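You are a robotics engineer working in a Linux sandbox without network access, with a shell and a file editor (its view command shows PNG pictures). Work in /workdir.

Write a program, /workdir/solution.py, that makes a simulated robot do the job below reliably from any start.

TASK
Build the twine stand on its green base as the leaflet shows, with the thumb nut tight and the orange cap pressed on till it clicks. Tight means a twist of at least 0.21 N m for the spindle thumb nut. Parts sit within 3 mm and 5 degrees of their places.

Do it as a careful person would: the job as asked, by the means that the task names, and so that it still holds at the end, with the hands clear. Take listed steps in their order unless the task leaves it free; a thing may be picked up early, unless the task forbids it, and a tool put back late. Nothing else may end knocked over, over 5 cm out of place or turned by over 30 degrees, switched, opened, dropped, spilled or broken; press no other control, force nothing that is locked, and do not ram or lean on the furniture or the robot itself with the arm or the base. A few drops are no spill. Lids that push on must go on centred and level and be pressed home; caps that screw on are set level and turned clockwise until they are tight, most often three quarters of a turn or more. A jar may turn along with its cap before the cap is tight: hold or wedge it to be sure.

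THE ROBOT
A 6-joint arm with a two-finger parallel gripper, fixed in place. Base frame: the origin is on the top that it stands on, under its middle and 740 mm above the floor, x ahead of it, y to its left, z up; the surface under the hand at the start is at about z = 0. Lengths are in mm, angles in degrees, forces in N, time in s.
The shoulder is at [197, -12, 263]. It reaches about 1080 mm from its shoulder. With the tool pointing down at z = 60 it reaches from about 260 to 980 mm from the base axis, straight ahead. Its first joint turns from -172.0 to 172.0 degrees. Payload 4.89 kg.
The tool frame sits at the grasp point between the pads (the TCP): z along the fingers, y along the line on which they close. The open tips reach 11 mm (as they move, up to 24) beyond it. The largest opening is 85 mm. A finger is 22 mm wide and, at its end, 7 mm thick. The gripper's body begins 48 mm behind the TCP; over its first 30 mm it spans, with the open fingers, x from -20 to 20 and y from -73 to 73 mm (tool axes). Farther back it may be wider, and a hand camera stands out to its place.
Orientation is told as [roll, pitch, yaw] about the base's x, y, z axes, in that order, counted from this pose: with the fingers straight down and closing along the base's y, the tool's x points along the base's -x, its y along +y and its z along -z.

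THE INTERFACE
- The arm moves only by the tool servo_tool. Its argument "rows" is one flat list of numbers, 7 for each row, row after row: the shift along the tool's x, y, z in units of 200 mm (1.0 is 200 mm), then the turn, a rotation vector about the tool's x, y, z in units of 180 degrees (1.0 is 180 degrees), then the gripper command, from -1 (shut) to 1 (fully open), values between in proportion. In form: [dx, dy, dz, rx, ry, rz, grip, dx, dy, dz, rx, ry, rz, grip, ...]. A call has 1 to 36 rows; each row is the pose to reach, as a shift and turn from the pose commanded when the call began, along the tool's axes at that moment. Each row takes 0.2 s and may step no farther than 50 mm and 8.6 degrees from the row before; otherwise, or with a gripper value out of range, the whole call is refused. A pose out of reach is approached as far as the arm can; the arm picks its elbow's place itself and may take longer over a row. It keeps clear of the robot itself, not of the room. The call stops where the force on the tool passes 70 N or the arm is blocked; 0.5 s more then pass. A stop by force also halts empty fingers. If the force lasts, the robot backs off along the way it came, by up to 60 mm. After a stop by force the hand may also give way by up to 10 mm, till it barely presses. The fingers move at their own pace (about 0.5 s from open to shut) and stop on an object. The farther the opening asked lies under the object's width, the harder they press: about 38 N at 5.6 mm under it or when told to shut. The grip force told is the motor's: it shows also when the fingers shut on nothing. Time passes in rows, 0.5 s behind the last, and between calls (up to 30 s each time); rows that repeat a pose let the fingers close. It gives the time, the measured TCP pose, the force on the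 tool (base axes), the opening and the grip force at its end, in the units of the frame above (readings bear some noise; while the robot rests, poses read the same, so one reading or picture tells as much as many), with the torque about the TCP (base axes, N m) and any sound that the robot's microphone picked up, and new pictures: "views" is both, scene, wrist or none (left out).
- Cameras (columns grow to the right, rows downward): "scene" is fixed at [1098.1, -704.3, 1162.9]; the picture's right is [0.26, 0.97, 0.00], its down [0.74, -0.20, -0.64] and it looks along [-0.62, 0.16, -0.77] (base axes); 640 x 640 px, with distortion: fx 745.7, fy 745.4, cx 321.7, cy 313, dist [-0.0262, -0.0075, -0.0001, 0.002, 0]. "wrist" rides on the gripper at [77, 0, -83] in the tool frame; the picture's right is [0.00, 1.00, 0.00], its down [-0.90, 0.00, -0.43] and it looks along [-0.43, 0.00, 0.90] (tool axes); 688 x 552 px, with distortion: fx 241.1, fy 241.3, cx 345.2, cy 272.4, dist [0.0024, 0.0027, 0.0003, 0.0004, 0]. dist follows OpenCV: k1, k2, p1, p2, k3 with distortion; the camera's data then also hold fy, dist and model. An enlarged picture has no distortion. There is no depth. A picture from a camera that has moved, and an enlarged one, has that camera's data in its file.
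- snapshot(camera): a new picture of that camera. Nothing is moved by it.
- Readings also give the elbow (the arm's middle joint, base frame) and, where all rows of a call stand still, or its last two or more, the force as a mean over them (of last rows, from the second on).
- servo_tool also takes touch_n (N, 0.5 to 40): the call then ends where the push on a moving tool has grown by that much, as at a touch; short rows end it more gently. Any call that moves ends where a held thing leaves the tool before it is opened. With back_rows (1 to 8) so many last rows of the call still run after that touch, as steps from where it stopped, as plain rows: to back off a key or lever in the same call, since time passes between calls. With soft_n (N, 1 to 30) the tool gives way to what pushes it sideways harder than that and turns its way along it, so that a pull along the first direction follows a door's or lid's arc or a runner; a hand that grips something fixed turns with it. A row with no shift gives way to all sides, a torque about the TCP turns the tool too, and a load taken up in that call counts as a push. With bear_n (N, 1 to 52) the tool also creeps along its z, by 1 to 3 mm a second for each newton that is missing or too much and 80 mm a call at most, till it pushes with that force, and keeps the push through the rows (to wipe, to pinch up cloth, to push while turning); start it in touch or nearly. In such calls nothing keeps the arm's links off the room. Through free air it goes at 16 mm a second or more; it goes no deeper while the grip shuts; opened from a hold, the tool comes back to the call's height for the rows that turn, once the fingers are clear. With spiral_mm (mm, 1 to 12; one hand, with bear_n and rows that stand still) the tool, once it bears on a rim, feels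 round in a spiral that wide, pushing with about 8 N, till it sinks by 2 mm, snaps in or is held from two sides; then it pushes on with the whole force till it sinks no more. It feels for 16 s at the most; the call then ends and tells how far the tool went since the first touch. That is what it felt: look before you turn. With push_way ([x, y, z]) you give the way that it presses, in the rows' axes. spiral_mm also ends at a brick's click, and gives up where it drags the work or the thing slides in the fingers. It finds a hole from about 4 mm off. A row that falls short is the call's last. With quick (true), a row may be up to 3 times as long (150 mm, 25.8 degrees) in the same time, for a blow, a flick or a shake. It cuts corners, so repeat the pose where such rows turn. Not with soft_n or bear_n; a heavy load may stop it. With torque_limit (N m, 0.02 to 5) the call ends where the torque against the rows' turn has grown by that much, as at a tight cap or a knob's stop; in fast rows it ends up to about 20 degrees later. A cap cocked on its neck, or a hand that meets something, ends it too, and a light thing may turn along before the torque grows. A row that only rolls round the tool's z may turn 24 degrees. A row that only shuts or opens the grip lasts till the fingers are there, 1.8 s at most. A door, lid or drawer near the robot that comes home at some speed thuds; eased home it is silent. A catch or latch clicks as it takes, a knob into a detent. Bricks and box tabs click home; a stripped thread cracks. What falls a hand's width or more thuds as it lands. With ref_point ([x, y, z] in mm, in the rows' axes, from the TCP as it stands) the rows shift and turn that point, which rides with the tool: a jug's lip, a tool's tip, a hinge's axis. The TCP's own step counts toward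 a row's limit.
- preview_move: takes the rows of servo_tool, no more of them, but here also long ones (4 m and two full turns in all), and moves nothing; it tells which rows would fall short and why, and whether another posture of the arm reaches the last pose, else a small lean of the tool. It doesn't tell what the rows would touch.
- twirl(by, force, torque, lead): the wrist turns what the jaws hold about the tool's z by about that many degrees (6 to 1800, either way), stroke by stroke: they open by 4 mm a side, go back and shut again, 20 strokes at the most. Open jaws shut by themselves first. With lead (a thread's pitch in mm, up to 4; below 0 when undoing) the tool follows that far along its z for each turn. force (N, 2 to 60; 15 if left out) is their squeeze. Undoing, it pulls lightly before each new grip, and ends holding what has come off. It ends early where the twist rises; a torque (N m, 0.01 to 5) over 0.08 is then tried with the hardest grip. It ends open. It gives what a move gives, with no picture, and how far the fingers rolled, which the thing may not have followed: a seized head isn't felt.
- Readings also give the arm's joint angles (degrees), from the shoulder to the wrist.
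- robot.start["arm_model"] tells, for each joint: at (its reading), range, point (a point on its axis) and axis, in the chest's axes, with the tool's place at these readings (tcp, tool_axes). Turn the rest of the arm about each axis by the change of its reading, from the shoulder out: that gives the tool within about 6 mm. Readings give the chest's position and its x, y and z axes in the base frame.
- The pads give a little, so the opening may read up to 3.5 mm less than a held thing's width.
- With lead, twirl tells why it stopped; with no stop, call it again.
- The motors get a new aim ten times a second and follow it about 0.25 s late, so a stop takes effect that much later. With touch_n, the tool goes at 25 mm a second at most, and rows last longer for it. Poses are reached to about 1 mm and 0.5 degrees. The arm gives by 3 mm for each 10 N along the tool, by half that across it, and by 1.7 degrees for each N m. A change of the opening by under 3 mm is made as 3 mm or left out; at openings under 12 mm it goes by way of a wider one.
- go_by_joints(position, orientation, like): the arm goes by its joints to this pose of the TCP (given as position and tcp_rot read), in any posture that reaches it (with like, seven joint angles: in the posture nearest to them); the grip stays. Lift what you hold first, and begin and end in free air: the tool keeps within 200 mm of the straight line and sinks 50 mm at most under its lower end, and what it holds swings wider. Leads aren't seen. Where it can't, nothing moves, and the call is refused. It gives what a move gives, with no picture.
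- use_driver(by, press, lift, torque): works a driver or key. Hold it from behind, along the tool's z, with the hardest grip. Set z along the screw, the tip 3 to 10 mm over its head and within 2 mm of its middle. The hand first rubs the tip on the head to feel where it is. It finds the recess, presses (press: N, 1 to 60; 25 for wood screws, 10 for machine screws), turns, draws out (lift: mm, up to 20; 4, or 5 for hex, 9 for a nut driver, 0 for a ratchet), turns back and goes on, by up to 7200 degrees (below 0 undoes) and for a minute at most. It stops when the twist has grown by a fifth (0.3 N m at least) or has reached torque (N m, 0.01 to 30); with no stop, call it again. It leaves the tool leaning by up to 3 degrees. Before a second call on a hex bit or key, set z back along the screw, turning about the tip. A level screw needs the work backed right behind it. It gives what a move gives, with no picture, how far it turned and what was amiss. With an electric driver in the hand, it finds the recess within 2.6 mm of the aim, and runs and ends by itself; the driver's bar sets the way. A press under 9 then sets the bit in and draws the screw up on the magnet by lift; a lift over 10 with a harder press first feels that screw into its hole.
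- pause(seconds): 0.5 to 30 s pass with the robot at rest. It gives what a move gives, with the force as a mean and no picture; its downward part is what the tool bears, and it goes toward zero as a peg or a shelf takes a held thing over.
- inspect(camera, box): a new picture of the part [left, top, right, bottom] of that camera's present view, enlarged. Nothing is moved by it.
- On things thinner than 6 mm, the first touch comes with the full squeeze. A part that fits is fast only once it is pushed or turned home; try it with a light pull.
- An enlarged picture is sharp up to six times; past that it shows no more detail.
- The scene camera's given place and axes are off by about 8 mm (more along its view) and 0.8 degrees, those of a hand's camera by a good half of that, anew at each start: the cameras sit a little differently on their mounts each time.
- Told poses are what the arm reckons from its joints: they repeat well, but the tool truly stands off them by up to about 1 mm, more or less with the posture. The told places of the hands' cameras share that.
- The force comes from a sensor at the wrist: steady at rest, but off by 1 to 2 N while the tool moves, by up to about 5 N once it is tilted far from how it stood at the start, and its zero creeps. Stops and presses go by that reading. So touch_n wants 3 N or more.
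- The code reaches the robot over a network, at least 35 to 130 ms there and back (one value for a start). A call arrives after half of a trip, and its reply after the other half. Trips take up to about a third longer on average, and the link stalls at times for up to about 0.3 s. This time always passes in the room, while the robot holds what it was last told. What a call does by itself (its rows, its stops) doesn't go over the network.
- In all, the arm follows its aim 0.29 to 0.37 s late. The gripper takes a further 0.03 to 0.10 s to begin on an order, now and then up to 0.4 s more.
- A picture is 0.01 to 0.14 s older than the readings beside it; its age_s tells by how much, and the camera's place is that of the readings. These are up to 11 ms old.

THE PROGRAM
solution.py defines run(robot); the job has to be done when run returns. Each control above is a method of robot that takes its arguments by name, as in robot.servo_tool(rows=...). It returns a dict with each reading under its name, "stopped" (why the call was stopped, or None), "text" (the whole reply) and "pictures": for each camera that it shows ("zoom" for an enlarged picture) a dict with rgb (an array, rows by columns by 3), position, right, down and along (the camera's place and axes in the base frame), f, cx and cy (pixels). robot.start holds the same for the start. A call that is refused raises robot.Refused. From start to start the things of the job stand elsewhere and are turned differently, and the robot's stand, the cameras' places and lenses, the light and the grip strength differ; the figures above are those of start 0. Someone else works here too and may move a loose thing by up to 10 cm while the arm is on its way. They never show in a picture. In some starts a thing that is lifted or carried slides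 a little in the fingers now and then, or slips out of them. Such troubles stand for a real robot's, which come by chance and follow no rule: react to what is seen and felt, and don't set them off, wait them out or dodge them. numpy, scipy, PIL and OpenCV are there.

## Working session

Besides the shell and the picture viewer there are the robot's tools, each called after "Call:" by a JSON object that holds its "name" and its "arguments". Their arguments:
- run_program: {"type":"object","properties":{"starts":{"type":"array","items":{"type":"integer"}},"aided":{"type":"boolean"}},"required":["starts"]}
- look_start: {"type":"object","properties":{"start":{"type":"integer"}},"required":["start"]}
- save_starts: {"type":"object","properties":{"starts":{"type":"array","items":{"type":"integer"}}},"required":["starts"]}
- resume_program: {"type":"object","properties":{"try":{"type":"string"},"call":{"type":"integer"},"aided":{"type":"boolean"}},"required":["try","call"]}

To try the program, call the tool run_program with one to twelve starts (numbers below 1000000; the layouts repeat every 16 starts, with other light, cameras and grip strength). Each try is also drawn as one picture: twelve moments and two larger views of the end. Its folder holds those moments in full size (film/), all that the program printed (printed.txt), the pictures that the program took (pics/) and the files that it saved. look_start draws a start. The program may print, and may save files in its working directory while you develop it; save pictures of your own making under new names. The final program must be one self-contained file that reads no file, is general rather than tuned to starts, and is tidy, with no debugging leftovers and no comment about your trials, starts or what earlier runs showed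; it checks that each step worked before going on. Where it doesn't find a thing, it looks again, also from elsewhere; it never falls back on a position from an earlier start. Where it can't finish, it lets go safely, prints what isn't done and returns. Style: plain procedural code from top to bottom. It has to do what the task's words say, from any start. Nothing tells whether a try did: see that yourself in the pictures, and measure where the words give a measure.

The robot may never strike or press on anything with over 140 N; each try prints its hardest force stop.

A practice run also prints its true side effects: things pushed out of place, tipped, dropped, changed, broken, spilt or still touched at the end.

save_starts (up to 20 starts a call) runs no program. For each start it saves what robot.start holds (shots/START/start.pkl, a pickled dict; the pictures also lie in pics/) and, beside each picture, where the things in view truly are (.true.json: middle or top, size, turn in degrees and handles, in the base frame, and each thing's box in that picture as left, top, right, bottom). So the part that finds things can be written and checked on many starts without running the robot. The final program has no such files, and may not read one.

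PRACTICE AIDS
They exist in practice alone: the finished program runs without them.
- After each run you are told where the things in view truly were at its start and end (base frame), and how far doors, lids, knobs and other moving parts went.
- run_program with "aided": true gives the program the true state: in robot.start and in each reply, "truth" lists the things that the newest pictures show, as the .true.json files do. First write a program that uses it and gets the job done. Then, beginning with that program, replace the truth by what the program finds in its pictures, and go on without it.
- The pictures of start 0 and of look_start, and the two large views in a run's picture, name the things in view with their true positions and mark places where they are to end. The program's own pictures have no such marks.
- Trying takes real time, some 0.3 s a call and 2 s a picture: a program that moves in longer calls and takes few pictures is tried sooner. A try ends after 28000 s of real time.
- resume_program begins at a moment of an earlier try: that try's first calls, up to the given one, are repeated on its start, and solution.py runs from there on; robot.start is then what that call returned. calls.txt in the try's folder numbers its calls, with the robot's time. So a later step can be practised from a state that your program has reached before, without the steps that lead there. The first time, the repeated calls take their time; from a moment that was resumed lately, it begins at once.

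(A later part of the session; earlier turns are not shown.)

```bash
cd /workdir && cat src/f_find.py src/g_work.py dev/dbg.py
```

```text
# ---------------------------------------------------------------- finding things

def find_base(job):
    """Finds the base from the scene camera, then from above; if it isn't there, looks round the arm for it."""
    scene = make_view(job.robot.start["pictures"]["scene"])
    places = [spot([scene], BASE_PATCH, SHOULDER, 1100)[1][:3]]
    places += [SHOULDER + 600 * heading(bearing(places[0]) + turn) for turn in (0, -30, 30, -60, 60)]
    shift(job, UP * max(0, 335 - job.hand[2]), 30)
    for place in places:
        swing_out(job, within_reach(upright([*place[:2], 330], bearing(place))))
        match, rough = spot([wide_view(job)], BASE_PATCH, place, 400)
        if match > 0.35:
            glide(job, within_reach(upright([*(rough[:3] + 77 * heading(job.hand[3]))[:2], 330], job.hand[3])))
            view = close_view(job, rough[:3], 160)
            ends = [upright(rough[:3] + 40 * heading(yaw), yaw) for yaw in (rough[3], rough[3] + 180)]
            job.base, _ = max((fit([view], BASE, end, [4, 4, 0, 2, 0, 0]) for end in ends), key=lambda found: found[1])
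            return
    raise Setback("the green base was not found")


def survey(job, radius=170):
    """Wide views from high up, in a ring round the base."""
    centre, first, views = placed([-40, 0, 0], job.base), job.hand[3], []
    for turn in -150, -90, -30, 30, 90, 150:
        yaw = posture(upright(centre)).swing + turn
        hand = within_reach(upright([*(centre + (77 - radius) * heading(yaw))[:2], 325], yaw))
        if reachable(hand):
            travel(job, hand)
            views += [wide_view(job)]
    return views


def sight_base(job):
    """Looks closely at the spindle and the socket from three sides, which also tells how the camera is mounted."""
    for _ in range(3):
        sights, swing = [], posture(job.base).swing
        tip, socket = placed(TIP_AT, job.base), placed(SOCKET_AT, job.base)
        for yaw in swing + np.array([120, 0, -120]):
            go_look(job, socket, 160, 77, yaw)
            sights += [(close_view(job, socket, 40), SOCKET, SOCKET_AT)]
            go_look(job, socket, 160, 0, yaw)
            sights += [(close_view(job, socket, 40), SOCKET, SOCKET_AT)]
            for ahead in 77, 0:
                go_look(job, tip, 160, ahead, yaw)
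                sights += [(close_view(job, tip, 25), SPINDLE_TIP, TIP_AT)]
        job.mount, job.base, miss = calibrate(sights, job.base)
        if miss < 2:
            return
    raise Setback("the spindle and the socket could not be made out")


def ground_under(job, place):
    """The height of what a thing at that place would lie on."""
    for model, pose, top in (BASE, job.base, 14), (BLOCK, job.poses.get("block"), 26):
        if pose is not None and inside(model.bodies, (np.array([[*place[:2], top - 2]]) - pose[:3]) @ pose_axes(pose))[0]:
            return float(top)
    return 0.0


def loose_things(job):
    return ["block"] + [name for name in PARTS if name not in job.done and name not in (job.held, "post")]


def spot_thing(job, views, name, centre, half):
    """Looks for a thing's colour near centre and notes roughly where it is. False if it isn't seen there."""
    shun = list(job.false_leads.get(name, []))
    if name == "spool" and "block" in job.poses:
        shun += list(placed(BLOCK.cloud[::10], job.poses["block"]))
    if name == "weight" and "carrier" in job.poses:
        shun += [job.poses["carrier"][:3]]
    patch = {"block": BLOCK_PATCH, "post": LYING_POST_PATCH}.get(name) or PARTS[name].patch
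    match, pose = spot(views, patch, centre, half, shun)
    if match < (0.4 if name == "block" else 0.2):
        return False
    if name == "block":
        pose, _ = fit(views, BLOCK, pose, [2, 2, 0, 1.5, 0, 0], (2, 1.5))
        job.poses[name] = pose
        if job.post_in_block:
            ends = [upright(placed(POST_IN_BLOCK + PARTS["post"].grip * UP, end), end[3])
                    for end in (pose, pose + [0, 0, 0, 180, 0, 0])]
            fits = [fit(views, PARTS["post"].model, end, [1, 1, 0, 0, 0, 0], (1.5,)) for end in ends]
            job.poses["post"] = max(fits, key=lambda found: found[1])[0]
    elif name not in job.poses or apart(pose, job.poses[name]) > 12:
        job.poses[name] = raised(pose, ground_under(job, pose) + PARTS[name].grip)
    return True


def note_clutter(job, views, centre, half):
    """Marks as obstacles whatever these views show there that is neither table nor a known thing."""
    points = grid(centre, half, 4, 0)
    job.clutter = job.clutter[np.max(np.abs(job.clutter[:, :2] - centre[:2]), axis=1) > half]
    odd = np.ones(points.shape[:2], bool)
    for view in views:
        plain, seen = plan_map([view], points, WOOD, BEECH, TWINE, GREEN)
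        odd &= (plain < 0.3) | (seen < 0.9)
    odd &= plan_map(views, points, WOOD)[1] > 0.9
    places = points[cv2.morphologyEx(odd.astype("u1"), cv2.MORPH_OPEN, np.ones((3, 3))) > 0]
    known = np.vstack([placed(BASE.cloud, job.base), *(placed(LEAFLET, pose) for pose in job.leaflets),
                       *(placed(model_of(name).cloud, pose) for name, pose in job.poses.items())])
    places = places[cKDTree(known[:, :2]).query(places[:, :2])[0] > 9]
    job.clutter = np.vstack([job.clutter, *(places + height * UP for height in range(4, 65, 10))])


def look_around(job, radius=170):
    """Surveys the table and notes where the leaflets, the block and the loose parts are."""
    views, centre = survey(job, radius), placed([-40, 0, 0], job.base)
    job.leaflets = find_leaflets(views, centre) or job.leaflets
    for name in loose_things(job) + ([] if job.post_in_block or "post" in job.done else ["post"]):
        spot_thing(job, views, name, centre, 350 + radius)
    return views


def locate(job, name):
    """Looks closely at a loose part and notes exactly how it lies; searches the table if it isn't where it was."""
    item = PARTS[name]
    for attempt in range(6):
        if name not in job.poses:
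            look_around(job, 170 + 40 * attempt)
        if name not in job.poses:
            continue
        place = job.poses[name][:3]
        go_look(job, place, 250, 77)
        wide = [wide_view(job)]
        go_look(job, place, 250, 77, job.hand[3] + (90 if posture(job.hand).roll > 0 else -90))
        wide += [wide_view(job)]
        for other in loose_things(job):
            if other in job.poses and apart(job.poses[other], place) < 150 and other != name:
                spot_thing(job, wide, other, job.poses[other], 110)
        if (name == "post" and job.post_in_block) or spot_thing(job, wide, name, place, 130):
            pose, views = job.poses[name], []
            top = max(155, pose[2] + item.height - item.grip + 45)
            for ahead, turn in (77, 0), (0, -70 if posture(job.hand).roll < 0 else 70):
                go_look(job, pose, top, ahead, job.hand[3] + turn)
                views += [close_view(job, pose[:3], 25 + max(item.width, item.height) * 0.6)]
            if name == "post" and job.post_in_block:
                pose, match = fit(views, item.model, pose, [2, 2, 0.5, 2, 0.7, 0.7])
            else:
                pose, match = fit_resting(views, item, np.array([*pose[:2], ground_under(job, pose)]))
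            if match > 0.38:
                job.poses[name] = pose
                note_clutter(job, wide, pose, 130)
                return
            job.false_leads.setdefault(name, []).append(job.poses[name][:3])
        del job.poses[name]
    raise Setback(f"the {name} was not found")


# ---------------------------------------------------------------- picking up

def grasp_options(job, name, opening):
    """The ways to take a part as it lies: (cost, the hand's pose, the part's pose in the hand)."""
    item, pose, options = PARTS[name], job.poses[name], []
    obstacles, floor = obstacles_for(job, name), ground_under(job, pose) + 1.5
    for spin in range(0, 360, 90 if name == "post" else 15):
        for pitch in 0, 8, -8, 15, -15, 25, -25, 35, -35, 45, -45:
            axes = pose_axes(pose) @ pose_axes([0, 0, 0, spin, -pitch, 0])
            if slant(axes) > 50:
                continue
            corner = 11 * abs(axes[2, 0]) + (item.width / 2 + 7) * abs(axes[2, 1])
            depth = min(item.depth, (pose[2] - floor - corner) / axes[2, 2])
            rise = fingertip(item.width) - depth
            hand = np.r_[pose[:3] + rise * axes[:, 2], Rotation.from_matrix(axes).as_euler("ZYX", degrees=True)]
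            above = np.r_[hand[:3] + 30 * axes[:, 2], hand[3:]]
            if depth > -2 and reachable(hand) and reachable(raised(above, 40)):
                tight = max(crowding(hand, opening, obstacles), crowding(above, opening, obstacles),
                            crowding(hand, item.width, obstacles))
                cost = 100 * tight ** 2 + slant(axes) / 2 + abs(pitch) / 2 + abs(hand[5]) + 3 * (item.depth - depth)
                options += [(cost + abs(unwound(hand)[3] - job.hand[3]) / 100, hand, np.array([0, 0, -rise, 0, pitch, 0]))]
    return options


def pick_up(job, name):
    """Finds a part, grips it and lifts it."""
    item = PARTS[name]
    locate(job, name)
    plans = [(cost + extra, item.width + room, hand, in_hand) for room, extra in ((16, 0), (7, 8))
             for cost, hand, in_hand in grasp_options(job, name, item.width + room)]
    if not plans:
        raise Setback(f"the {name} can't be gripped as it lies")
    cost, job.opening, hand, in_hand = min(plans, key=lambda plan: plan[0])
    axis, pose = pose_axes(hand)[:, 2], job.poses[name]
    clear = item.height - item.grip + item.depth + 20
    travel(job, within_reach(np.r_[hand[:3] + 30 * axis + max(clear - 30, 0) * UP, hand[3:]]))
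    view = close_view(job, pose[:3], 25 + max(item.width, item.height) * 0.6)
    seen, match = fit([view], item.model, pose, [1, 1, 0, 0, 0, 0], (3, 1.5))
    if match < 0.36 or apart(seen, pose) > 5:
        raise Setback(f"the {name} has been moved")
    hand[:2] += seen[:2] - pose[:2]
    glide(job, np.r_[hand[:3] + 30 * axis, hand[3:]], 20)
    glide(job, hand, 5, touch_n=6)
    if np.linalg.norm(job.hand[:3] - hand[:3]) > 3:
        shift(job, 40 * axis)
        raise Setback(f"the fingers met something beside the {name}")
    set_jaws(job, 0)
    if abs(job.width - item.width) > 2.5:
        set_jaws(job, item.width + 16)
        shift(job, 40 * axis)
        raise Setback(f"the fingers missed the {name}")
    in_hand[:3] = (seen[:3] - job.hand[:3]) @ pose_axes(job.hand) * [1, 0, 1]
    job.held, job.in_hand = name, in_hand
    del job.poses[name]
    job.post_in_block &= name != "post"
    glide(job, within_reach(raised(job.hand, 35)), 7)
    check_grip(job)


def check_grip(job):
    """Makes sure that the part is still held, and sees how it sits in the fingers now."""
    item = PARTS[job.held]
    follow(job, [job.hand])
    if abs(job.width - item.width) > 4:
        raise Setback(f"the {job.held} slipped out of the fingers")
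    axes = pose_axes(job.hand)
    middle = placed(placed([0, 0, item.height / 2 - item.grip], job.in_hand), job.hand)
    view = close_view(job, middle, 12 + max(item.width, item.height) * 0.55)
    view.eye, view.axes = (view.eye - job.hand[:3]) @ axes, axes.T @ view.axes
    still, match = fit([view], item.model, job.in_hand, [0.5, 0.3, 0, 0, 0.5 * (job.held == "post"), 0], (3, 1.5))
    slid, better = fit([view], item.model, job.in_hand, [4, 0.2, 4, 0, 5, 0], (8, 5, 3, 1.5))
    job.in_hand = slid if better > match + 0.03 else still


# ---------------------------------------------------------------- putting down

def hand_for(job, foot, yaw):
    """The hand's pose that stands the held part upright with its foot at that place."""
    hand = np.array([0, 0, 0, yaw, -job.in_hand[4], 0])
    hand[:3] = foot + PARTS[job.held].grip * UP - pose_axes(hand) @ job.in_hand[:3]
    return hand


def foot_of(job):
    return placed(placed(-PARTS[job.held].grip * UP, job.in_hand), job.hand)


def let_go(job):
    """Opens the fingers and draws them back."""
    job.held = None
    set_jaws(job, job.width + 12)
    shift(job, 25 * pose_axes(job.hand)[:, 2])


def carry_to(job, foot, yaw):
    """Carries the held part to stand with its foot at that place, and corrects for any slide on the way."""
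    travel(job, hand_for(job, foot, yaw))
    for _ in range(3):
        check_grip(job)
        error = np.linalg.norm(foot_of(job) - foot) + abs(job.hand[4] + job.in_hand[4])
        glide(job, hand_for(job, foot, yaw), 10)
        if error < 2.5:
            break


def set_aside(job):
    """Stands the held part on a free piece of table."""
    name, obstacles = job.held, obstacles_for(job)
    places = grid(placed([-40, 0, 0], job.base), 240, 15, 0).reshape(-1, 3)
    room = np.minimum(obstacles.query(places + 10 * UP)[0], job.bare(places))
    merit = np.minimum(room, 90) - np.linalg.norm(places - job.base[:3], axis=1) / 10
    options = [(-merit[k], hand_for(job, places[k], yaw)) for k in np.argsort(-merit)[:30] for yaw in range(0, 360, 30)]
    hand = best_pose(job, options, obstacles)
    place = placed(placed(-PARTS[name].grip * UP, job.in_hand), hand)
    carry_to(job, place + 20 * UP, hand[3])
    shift(job, -24 * UP, 2, touch_n=3)
    job.poses[name] = upright(place + PARTS[name].grip * UP)
    let_go(job)


def target_of(job, name):
    """The top of what a part goes on or into."""
    pin = PARTS[name].pin
    if pin == "post":
        return placed([0, 0, PARTS["post"].height - PARTS["post"].grip], job.poses["post"])
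    return placed(TIP_AT if pin == "spindle" else SOCKET_AT, job.base)


def put_on(job, name):
    """Threads the held part on its pin, or into the socket, and lowers it as far as it goes."""
    item, top = PARTS[name], target_of(job, name)
    yaws = job.base[3] + np.arange(0, 360, 90 if name == "post" else 15)
    deepest = np.array([*top[:2], max(item.seat, top[2] - 40)])
    options = [(abs(posture(hand).roll) / 50, hand) for hand in (hand_for(job, deepest, yaw) for yaw in yaws)
               if reachable(raised(hand, top[2] + 15 - deepest[2]))]
    yaw = best_pose(job, options)[3]
    for attempt in range(3):
        carry_to(job, top + 10 * UP, yaw)
        shift(job, (top[2] + 3 - foot_of(job)[2]) * UP, 4, touch_n=5)
        shift(job, -10 * UP, 1, touch_n=5)
        if foot_of(job)[2] > top[2] - 3.5:
            follow(job, [job.hand] * 2, bear_n=6, spiral_mm=4 + 2 * attempt, push_way=list(-UP @ pose_axes(job.hand) @ DOWN))
        if foot_of(job)[2] < top[2] - 3.5:
            break
        shift(job, 8 * UP)
    else:
        raise Setback(f"the {name} would not go on")
    obstacles, drop = obstacles_for(job, name), 0
    limit = max(0.8, crowding(job.hand, job.width, obstacles))
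    while drop < foot_of(job)[2] - item.seat + 3 and crowding(raised(job.hand, -drop - 1), job.width, obstacles) <= limit:
        drop += 1
    shift(job, -drop * UP, 2, touch_n=5)
    let_go(job)


def height_in_place(job, name):
    """Looks at a part on its pin from two sides: how far it stands above its seat, or None if it isn't there."""
    item, top, views = PARTS[name], target_of(job, name), []
    seated = upright([*top[:2], item.seat + item.grip], job.base[3])
    for turn in 0, 90 if posture(job.hand).roll > 0 else -90:
        go_look(job, top, 175, 0, job.hand[3] + turn)
        views += [close_view(job, seated[:3] + (item.height / 2 - item.grip) * UP, 20 + max(item.width, item.height) * 0.6)]
    sway = 0.7 * (name == "post")
    pose, match = fit(views, item.model, seated, [0.7, 0.7, 3, 0, sway, sway])
    if match < 0.36 or apart(pose, top) > 4:
        return None
    job.poses[name] = pose
    return pose[2] - seated[2]


def tighten_nut(job):
    """Runs the nut down its thread and makes it tight."""
    item, pose = PARTS["nut"], job.poses["nut"]
    job.opening = item.width + 14
    hand = upright([*job.base[:2], pose[2] + fingertip(item.width) - 3])
    hand = best_pose(job, [(abs(posture(hand + [0, 0, 0, yaw, 0, 0]).roll), hand + [0, 0, 0, yaw, 0, 0]) for yaw in range(0, 360, 15)], obstacles_for(job, "nut"))
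    travel(job, raised(hand, 25))
    glide(job, hand, 5, touch_n=6)
    for _ in range(7):
        reply = note(job, job.robot.twirl(by=720, force=15, lead=1.25, torque=0.3))
        if "rose to the torque" in str(reply["stopped"]):
            break
    else:
        raise Setback("the nut did not get tight")
    shift(job, 30 * UP)


def press_cap(job):
    """Presses the cap home with the shut fingertips."""
    item, pose = PARTS["cap"], job.poses["cap"]
    job.opening = 0
    hand = upright([*pose[:2], pose[2] + item.height - item.grip + fingertip(0) + 6])
    travel(job, best_pose(job, [(0, hand + [0, 0, 0, yaw, 0, 0]) for yaw in range(0, 360, 15)]))
    shift(job, -12 * UP, 1, touch_n=3)
    clicked = False
    while not clicked and job.force[2] < 32 and job.hand[2] > hand[2] - 14:
        follow(job, [raised(job.hand, -1)] * 3)
        clicked = "heard" in job.reply["text"]
    shift(job, 30 * UP)
    if not clicked:
        raise Setback("the cap did not click")


def clear_base(job):
    """Moves parts that lie on the base out of the way of those that go on before them."""
    for name in list(PARTS)[1:]:
        if name in job.poses and name not in job.done and apart(job.poses[name], job.base) < 36 + PARTS[name].width / 2:
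            pick_up(job, name)
            set_aside(job)


def install(job, name):
    if name == "carrier":
        clear_base(job)
    pick_up(job, name)
    put_on(job, name)
    height = height_in_place(job, name)
    if height is None or height > 3:
        raise Setback(f"the {name} is not in its place")
    if name == "nut":
        tighten_nut(job)
        height_in_place(job, name)
    if name == "cap":
        press_cap(job)


def start_job(robot):
    job = SimpleNamespace(robot=robot, opening=85, level=175, mount=np.zeros(6), base=None, leaflets=[], poses={},
                          clutter=np.zeros((0, 3)), false_leads={}, post_in_block=True, held=None, in_hand=None, done=[])
    note(job, robot.start)
    job.lens, axes = make_view(robot.start["pictures"]["wrist"]), pose_axes(job.hand)
    job.lens.eye, job.lens.axes = (job.lens.eye - job.hand[:3]) @ axes, axes.T @ job.lens.axes
    return job


def run(robot):
    job = start_job(robot)
    try:
        find_base(job)
        views = look_around(job)
        sight_base(job)
        job.bare = lambda places: np.full(len(places), 90)
        for name in PARTS:
            for attempt in range(4):
                try:
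                    install(job, name)
                    job.done += [name]
                    break
                except Setback as setback:
                    print(setback)
                    if job.held:
                        job.held = None
                    set_jaws(job, 70)
            else:
                raise Setback(f"the {name} could not be fitted")
    except Setback as setback:
        print(setback)
    print("done:", job.done)


# ================================================================ development hooks
import time as _time, pickle as _pickle
np.set_printoptions(precision=2, suppress=True, linewidth=200)
_J = SimpleNamespace(job=None, n=0, tiles=[], log=[], ctx='', t0=_time.process_time())
def _wrap(name, before=None, after=None):
    f = globals()[name]
    def g(*a, **k):
        if before: before(*a, **k)
        r = f(*a, **k)
        if after: after(r, *a, **k)
        return r
    globals()[name] = g
def _tile(view, model, p, text, size=300):
    im = np.clip(view.rgb.astype('f4') * 130 / np.median(view.rgb.max(2)), 0, 255).astype('u1')
    pt, _ = outline(model, pose_axes(p).T @ (view.eye - p[:3])); uv = project(view, placed(pt, p))
    c = (uv.min(0) + uv.max(0)) / 2; h = (uv.max(0) - uv.min(0)).max() * .75
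    k = size / (2 * h); M = np.array([[k, 0, size / 2 - k * c[0]], [0, k, size / 2 - k * c[1]]])
    im = cv2.warpAffine(im, M, (size, size), flags=cv2.INTER_AREA)
    for q in uv @ M[:, :2].T + M[:, 2]: cv2.circle(im, (int(q[0] * 16), int(q[1] * 16)), 12, (0, 255, 255), -1, cv2.LINE_AA, 4)
    cv2.putText(im, text, (3, 14), 0, .45, (255, 255, 0), 1); _J.tiles.append(im)
def _say(*a): print('[%d %.0fs]' % (_J.n, _J.job.reply['clock']), *a)
def _name(model): return next((n for n, i in PARTS.items() if i.model is model), None)
def _keep(v): return dict(png=cv2.imencode('.png', v.rgb)[1].tobytes(), **{k: x for k, x in vars(v).items() if k not in ('rgb', 'cache')})
def _after_start(job, robot):
    _J.job = job
    class R:
        start = robot.start; Refused = robot.Refused
        def __getattr__(s, n):
            def f(**k):
                _J.n += 1; r = getattr(robot, n)(**k)
                if 'position' in r and (r['stopped'] or 'heard' in r['text'] or 'short' in r['text'] or n == 'twirl' or 'spiral_mm' in k):
                    print('    call', _J.n, n, {a: b for a, b in k.items() if a != 'rows'}, r['position'], 'F', r['force'], 'w', r['width'], '|', '; '.join(l for l in r['text'].split('\n') if not l.startswith(('clock', 'position', 'tcp_rot', 'force', 'mean force', 'wrist_t', 'width', 'grip_f', 'joint', 'elbow', 'chest'))).replace("the force on the tool changed by as much as was asked; the commanded pose now lies on the row's line, as far along as the tool got", 'TOUCH')[:260])
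                return r
            return f
    job.robot = R()
_wrap('start_job', after=_after_start)
import sys as _sys
def _after_fit(r, views, model, pose, spread, blurs=None):
    who = _sys._getframe(2).f_code.co_name
    if who in ('pick_up', 'check_grip', 'height_in_place', 'locate', 'tighten_nut', 'seen_in_place'):
        _say('  fit', who, _name(model), 'd', r[0] - pose, 'm %.2f' % r[1])
        _tile(views[-1], model, r[0], '%d %s %.2f' % (_J.n, who, r[1]))
        if not _J.log or _J.log[-1]['n'] != _J.n: _J.log.append(dict(n=_J.n, who=who, name=_name(model), views=[_keep(v) for v in views], pose=pose, out=r))
_wrap('fit', after=_after_fit)
def _after_rest(r, views, item, place, *a):
    _say('  resting', _name(item.model), r[0], 'm %.2f' % r[1]); _tile(views[-1], item.model, r[0], '%d rest %.2f' % (_J.n, r[1]))
    _J.log.append(dict(n=_J.n, who='rest', name=_name(item.model), views=[_keep(v) for v in views], pose=place, out=r))
_wrap('fit_resting', after=_after_rest)
_wrap('calibrate', after=lambda r, *a: _say('calibrated', *r))
def _after_around(r, job, *a):
    _say('around', {n: p[:4].round().tolist() for n, p in job.poses.items()}, 'leaflets', [p[:4].round().tolist() for p in job.leaflets])
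_wrap('look_around', after=_after_around)
_wrap('survey', after=lambda r, job, *a: _J.log.append(dict(n=_J.n, who='survey', views=[_keep(v) for v in r], base=job.base)))
_wrap('grasp_options', after=lambda r, job, name, opening: _say('  grasp', name, opening, len(r), r and min(r, key=lambda o: o[0])))
_wrap('install', before=lambda job, name, *a: _say('INSTALL', name))
_wrap('let_go', before=lambda job, *a: _say('  let go', job.held, job.held and foot_of(job), 'F', job.force, 'gf', job.reply['grip_force']))
_run = run
def run(robot):
    try: _run(robot)
    finally:
        T = _J.tiles
        while len(T) % 8: T.append(0 * T[0])
        if T: cv2.imwrite('fits.png', np.vstack([np.hstack(T[i:i + 8]) for i in range(0, len(T), 8)])[..., ::-1])
        _pickle.dump(_J.log, open('log.pkl', 'wb')); print('cpu %.0f' % (_time.process_time() - _J.t0), 'calls', _J.n)
```

```bash
cd /workdir && ls runs | tail -5; cat runs/013_start3/printed.txt | cut -c1-260
```

```text
012_start4
012_start5
012_start7
012_start9
013_start3
[17 35s] around {'block': [636.0, -287.0, 0.0, 174.0], 'post': [685.0, -289.0, 70.0, 354.0], 'carrier': [778.0, 11.0, 5.0, 0.0], 'spool': [686.0, -33.0, 60.0, 0.0], 'cone': [922.0, -299.0, 17.0, 0.0], 'nut': [450.0, -177.0, 10.0, 0.0], 'pulley': [416.0, -429.0
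[41 71s] calibrated [ 4.77  2.38  2.45  0.1   0.57 -0.02] [ 704.27 -187.4    -0.01   -0.08    0.      0.  ] 0.41615003269391526
[41 71s] INSTALL carrier
[49 85s]   resting carrier [780.88  10.27   3.73   0.     0.     0.  ] m 0.59
[49 85s]   grasp carrier 72 110 (np.float64(3.8471584134713717), array([780.88,  10.27,  21.5 ,  15.  ,   0.  ,   0.  ]), array([  0.  ,   0.  , -17.77,   0.  ,   0.  ,   0.  ]))
[49 85s]   grasp carrier 63 110 (np.float64(3.8471584134713717), array([780.88,  10.27,  21.5 ,  15.  ,   0.  ,   0.  ]), array([  0.  ,   0.  , -17.77,   0.  ,   0.  ,   0.  ]))
[51 92s]   fit pick_up carrier d [ 0.73 -0.03  0.    0.    0.    0.  ] m 0.62
[57 100s]   fit check_grip carrier d [ 0.44 -0.07  0.    0.    0.    0.  ] m 0.60
[57 100s]   fit check_grip carrier d [ 0.12 -0.    0.46  0.   -0.18  0.  ] m 0.63
[60 104s]   fit check_grip carrier d [-0.83  0.15  0.    0.    0.    0.  ] m 0.57
[60 104s]   fit check_grip carrier d [-0.22 -0.01 -0.82  0.   -0.6   0.  ] m 0.52
[64 117s]   let go carrier [ 704.09 -187.8    58.53] F [0.7 0.6 0.1] gf 27.9
[70 126s]   fit height_in_place carrier d [ 0.3  -0.02  0.16  0.    0.    0.  ] m 0.44
[70 126s] INSTALL spool
[78 138s]   resting spool [688.41 -33.63  60.42   0.     0.     0.  ] m 0.50
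[78 138s]   grasp spool 69.5 247 (np.float64(0.05100000000000009), array([688.41, -33.63,  66.86,  45.  ,   0.  ,   0.  ]), array([ 0.  ,  0.  , -6.44,  0.  ,  0.  ,  0.  ]))
[78 138s]   grasp spool 60.5 247 (np.float64(0.05100000000000009), array([688.41, -33.63,  66.86,  45.  ,   0.  ,   0.  ]), array([ 0.  ,  0.  , -6.44,  0.  ,  0.  ,  0.  ]))
[80 142s]   fit pick_up spool d [-0.06  0.09  0.    0.    0.    0.  ] m 0.52
[86 151s]   fit check_grip spool d [-0.32 -0.01  0.    0.    0.    0.  ] m 0.50
[86 151s]   fit check_grip spool d [ 1.38  0.19 -2.15  0.    0.61  0.  ] m 0.51
[89 156s]   fit check_grip spool d [-0.34  0.28  0.    0.    0.    0.  ] m 0.47
[89 156s]   fit check_grip spool d [ 2.8  -0.13 -3.89  0.    2.65  0.  ] m 0.37
    call 94 servo_tool {'touch_n': 5} [704.9, -187.7, 91.5] F [-0.3, 0.1, 0.6] w 53.2 | stopped in row 15: TOUCH
[94 173s]   let go spool [ 704.11 -186.79   24.32] F [-0.3  0.1  0.6] gf 27.5
[100 182s]   fit height_in_place spool d [-1.18 -0.05  1.36  0.    0.    0.  ] m 0.45
[100 182s] INSTALL cone
[108 192s]   resting cone [ 924.23 -302.22   16.84    0.      0.      0.  ] m 0.65
[108 192s]   grasp cone 53.8 110 (np.float64(8.053000000000038), array([ 921.81, -302.87,   34.63,   15.  ,   -8.  ,   -0.  ]), array([  0.  ,   0.  , -17.96,   0.  ,   8.  ,   0.  ]))
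[108 192s]   grasp cone 44.8 110 (np.float64(8.053000000000038), array([ 921.81, -302.87,   34.63,   15.  ,   -8.  ,   -0.  ]), array([  0.  ,   0.  , -17.96,   0.  ,   8.  ,   0.  ]))
[110 198s]   fit pick_up cone d [ 0.21 -0.03  0.    0.    0.    0.  ] m 0.65
[116 206s]   fit check_grip cone d [ 0.16  0.19 -0.    0.    0.    0.  ] m 0.62
[116 206s]   fit check_grip cone d [ 2.7  -0.12 -3.6   0.   -1.57  0.  ] m 0.53
[119 210s]   fit check_grip cone d [ 0.23 -0.22  0.    0.    0.    0.  ] m 0.58
[119 210s]   fit check_grip cone d [ 2.05 -0.35 -2.66  0.   -0.61  0.  ] m 0.53
[123 220s]   let go cone [ 704.4  -187.46   88.7 ] F [-0.7  0.3  0.2] gf 27.9
[129 228s]   fit height_in_place cone d [0.   0.35 0.09 0.   0.   0.  ] m 0.52
[129 228s] INSTALL nut
[137 240s]   resting nut [ 450.76 -173.17    9.58    0.      0.      0.  ] m 0.46
[137 240s]   grasp nut 45.3 207 (np.float64(0.05299999999999983), array([ 450.76, -173.17,   28.18, -105.  ,    0.  ,    0.  ]), array([  0. ,   0. , -18.6,   0. ,   0. ,   0. ]))
[137 240s]   grasp nut 36.3 207 (np.float64(0.05299999999999983), array([ 450.76, -173.17,   28.18, -105.  ,    0.  ,    0.  ]), array([  0. ,   0. , -18.6,   0. ,   0. ,   0. ]))
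[139 245s]   fit pick_up nut d [-0.62 -0.8   0.    0.    0.    0.  ] m 0.54
[145 254s]   fit check_grip nut d [-0.08 -0.31 -0.    0.    0.    0.  ] m 0.54
[145 254s]   fit check_grip nut d [ 0.47  0.21 -0.74  0.   -0.65  0.  ] m 0.43
[148 258s]   fit check_grip nut d [0.07 0.38 0.   0.   0.   0.  ] m 0.57
[148 258s]   fit check_grip nut d [ 2.42  0.16 -3.17  0.   -3.96  0.  ] m 0.46
    call 152 servo_tool {'touch_n': 5} [704.7, -187.9, 145.7] F [0.1, 0.2, 1.1] w 30.0 | stopped in row 4: TOUCH
[152 266s]   let go nut [ 704.72 -187.75  117.28] F [0.1 0.2 1.1] gf 27.5
[158 274s]   fit height_in_place nut d [-0.03  0.12  0.28  0.    0.    0.  ] m 0.58
    call 161 twirl {'by': 720, 'force': 15, 'lead': 1.25, 'torque': 0.3} [704.5, -187.8, 145.5] F [0.2, 0.2, 0.5] w 44.4 | fingers rolled: 720.0; strokes: 6
    call 162 twirl {'by': 720, 'force': 15, 'lead': 1.25, 'torque': 0.3} [704.0, -188.0, 143.6] F [-0.3, 0.1, -0.1] w 44.4 | fingers rolled: 720.0; strokes: 6
    call 163 twirl {'by': 720, 'force': 15, 'lead': 1.25, 'torque': 0.3} [703.9, -187.9, 140.5] F [0.5, -0.6, 0.8] w 44.4 | fingers rolled: 720.0; strokes: 6
    call 164 twirl {'by': 720, 'force': 15, 'lead': 1.25, 'torque': 0.3} [704.2, -187.9, 140.7] F [-0.5, 0.1, 0.8] w 44.4 | fingers rolled: 8.0; strokes: 2; stopped: the twist at the wrist rose to the torque asked for
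[169 456s]   fit height_in_place nut d [ 0.08  0.06 -7.11  0.    0.    0.  ] m 0.63
[169 456s] INSTALL post
[177 468s]   fit locate post d [-1.08 -0.35 -0.72  1.89  1.49 -0.08] m 0.54
[177 468s]   grasp post 28 42 (np.float64(1.079938934423689), array([ 685.54, -292.79,   81.53,   -5.39,    1.49,   -0.08]), array([  0.  ,   0.  , -12.26,   0.  ,   0.  ,   0.  ]))
[177 468s]   grasp post 19 42 (np.float64(1.079938934423689), array([ 685.54, -292.79,   81.53,   -5.39,    1.49,   -0.08]), array([  0.  ,   0.  , -12.26,   0.  ,   0.  ,   0.  ]))
[179 471s]   fit pick_up post d [-0.01 -0.32  0.   -0.   -0.    0.  ] m 0.58
[185 479s]   fit check_grip post d [ 1.09  0.    0.    0.   -1.3   0.  ] m 0.72
[185 479s]   fit check_grip post d [ 1.79 -0.2  -3.16  0.    5.15  0.  ] m 0.66
[188 483s]   fit check_grip post d [-0.42 -0.02  0.    0.    0.37  0.  ] m 0.69
[188 483s]   fit check_grip post d [-1.6  -0.04 -0.47  0.    3.38  0.  ] m 0.65
    call 192 servo_tool {'touch_n': 5} [602.3, -187.0, 89.9] F [-0.5, 0.4, 0.9] w 12.0 | stopped in row 9: TOUCH
[192 491s]   let go post [ 602.35 -187.29   13.25] F [-0.5  0.4  0.9] gf 27.7
[198 499s]   fit height_in_place post d [ 0.34 -0.05  0.56  0.   -0.8  -0.41] m 0.59
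[198 499s] INSTALL pulley
[206 512s]   resting pulley [ 413.32 -429.61    6.95    0.      0.      0.  ] m 0.72
[206 512s]   grasp pulley 50 198 (np.float64(0.15793474219106202), array([ 413.32, -429.61,   24.75,  -60.  ,    0.  ,    0.  ]), array([  0. ,   0. , -17.8,   0. ,   0. ,   0. ]))
[206 512s]   grasp pulley 41 198 (np.float64(0.15793474219106202), array([ 413.32, -429.61,   24.75,  -60.  ,    0.  ,    0.  ]), array([  0. ,   0. , -17.8,   0. ,   0. ,   0. ]))
[208 517s]   fit pick_up pulley d [-0.13  0.05  0.    0.    0.    0.  ] m 0.64
[214 526s]   fit check_grip pulley d [ 0.7  -0.48  0.    0.    0.    0.  ] m 0.53
[214 526s]   fit check_grip pulley d [ 1.57 -0.13 -1.67  0.   -6.27  0.  ] m 0.37
[217 530s]   fit check_grip pulley d [0.16 0.42 0.   0.   0.   0.  ] m 0.52
[217 530s]   fit check_grip pulley d [ 0.99  0.48 -1.95  0.   -0.21  0.  ] m 0.40
    call 221 servo_tool {'touch_n': 5} [603.1, -186.2, 113.6] F [-0.5, -0.3, 2.4] w 34.0 | stopped in row 17: TOUCH
[221 540s]   let go pulley [ 602.83 -186.98   88.85] F [-0.5 -0.3  2.4] gf 27.8
[227 548s]   fit height_in_place pulley d [0.16 0.46 0.42 0.   0.   0.  ] m 0.57
[227 548s] INSTALL weight
[235 561s]   resting weight [ 783.36 -337.88    6.11    0.      0.      0.  ] m 0.63
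[235 561s]   grasp weight 45.6 148 (np.float64(0.04900000000000013), array([ 783.36, -337.88,   25.69,  -45.  ,    0.  ,    0.  ]), array([  0.  ,   0.  , -19.58,   0.  ,   0.  ,   0.  ]))
[235 561s]   grasp weight 36.6 148 (np.float64(0.04900000000000013), array([ 783.36, -337.88,   25.69,  -45.  ,    0.  ,    0.  ]), array([  0.  ,   0.  , -19.58,   0.  ,   0.  ,   0.  ]))
[237 565s]   fit pick_up weight d [-0.22 -0.13 -0.    0.    0.    0.  ] m 0.63
[243 573s]   fit check_grip weight d [-0.12  0.23 -0.    0.    0.    0.  ] m 0.60
[243 573s]   fit check_grip weight d [ 1.83  0.33 -2.72  0.   -2.09  0.  ] m 0.52
[246 577s]   fit check_grip weight d [-0.06 -0.35  0.    0.    0.    0.  ] m 0.54
[246 577s]   fit check_grip weight d [ 3.54 -0.31 -4.85  0.   -4.51  0.  ] m 0.42
[250 585s]   let go weight [ 601.43 -186.51  103.61] F [ 1.1 -0.3  3.6] gf 28.1
[256 593s]   fit height_in_place weight d [ 0.05  0.22 -0.73  0.    0.    0.  ] m 0.55
[256 593s] INSTALL cap
[264 605s]   resting cap [ 454.52 -244.62    6.81    0.      0.      0.  ] m 0.67
[264 605s]   grasp cap 38 187 (np.float64(0.6052834631302255), array([ 454.52, -244.62,   25.65, -105.  ,    0.  ,    0.  ]), array([  0.  ,   0.  , -18.84,   0.  ,   0.  ,   0.  ]))
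[264 605s]   grasp cap 29 187 (np.float64(0.6052834631302255), array([ 454.52, -244.62,   25.65, -105.  ,    0.  ,    0.  ]), array([  0.  ,   0.  , -18.84,   0.  ,   0.  ,   0.  ]))
[266 609s]   fit pick_up cap d [ 0.27 -0.33  0.    0.    0.    0.  ] m 0.65
[272 617s]   fit check_grip cap d [-0.3  -0.22  0.    0.    0.    0.  ] m 0.57
[272 617s]   fit check_grip cap d [ 0.91 -0.45 -1.58  0.    4.08  0.  ] m 0.60
[275 623s]   fit check_grip cap d [ 0.59  0.46 -0.    0.    0.    0.  ] m 0.61
[275 623s]   fit check_grip cap d [ 0.3   0.47  0.43  0.   -4.59  0.  ] m 0.59
    call 279 servo_tool {'touch_n': 5} [599.2, -188.3, 142.3] F [0.9, 0.8, 2.6] w 21.6 | stopped in row 4: TOUCH
[279 630s]   let go cap [ 601.92 -187.58  113.98] F [0.9 0.8 2.6] gf 27.9
[285 638s]   fit height_in_place cap d [ 0.51 -0.64 -0.21  0.    0.    0.  ] m 0.74
    call 287 servo_tool {'touch_n': 3} [602.8, -187.9, 158.6] F [0.3, 0.3, 2.2] w 0.0 | stopped in row 9: TOUCH
    call 293 servo_tool {} [603.1, -187.6, 157.1] F [0.1, 1.3, 12.9] w 0.0 | heard: snap
done: ['carrier', 'spool', 'cone', 'nut', 'post', 'pulley', 'weight', 'cap']
cpu 53 calls 294
```

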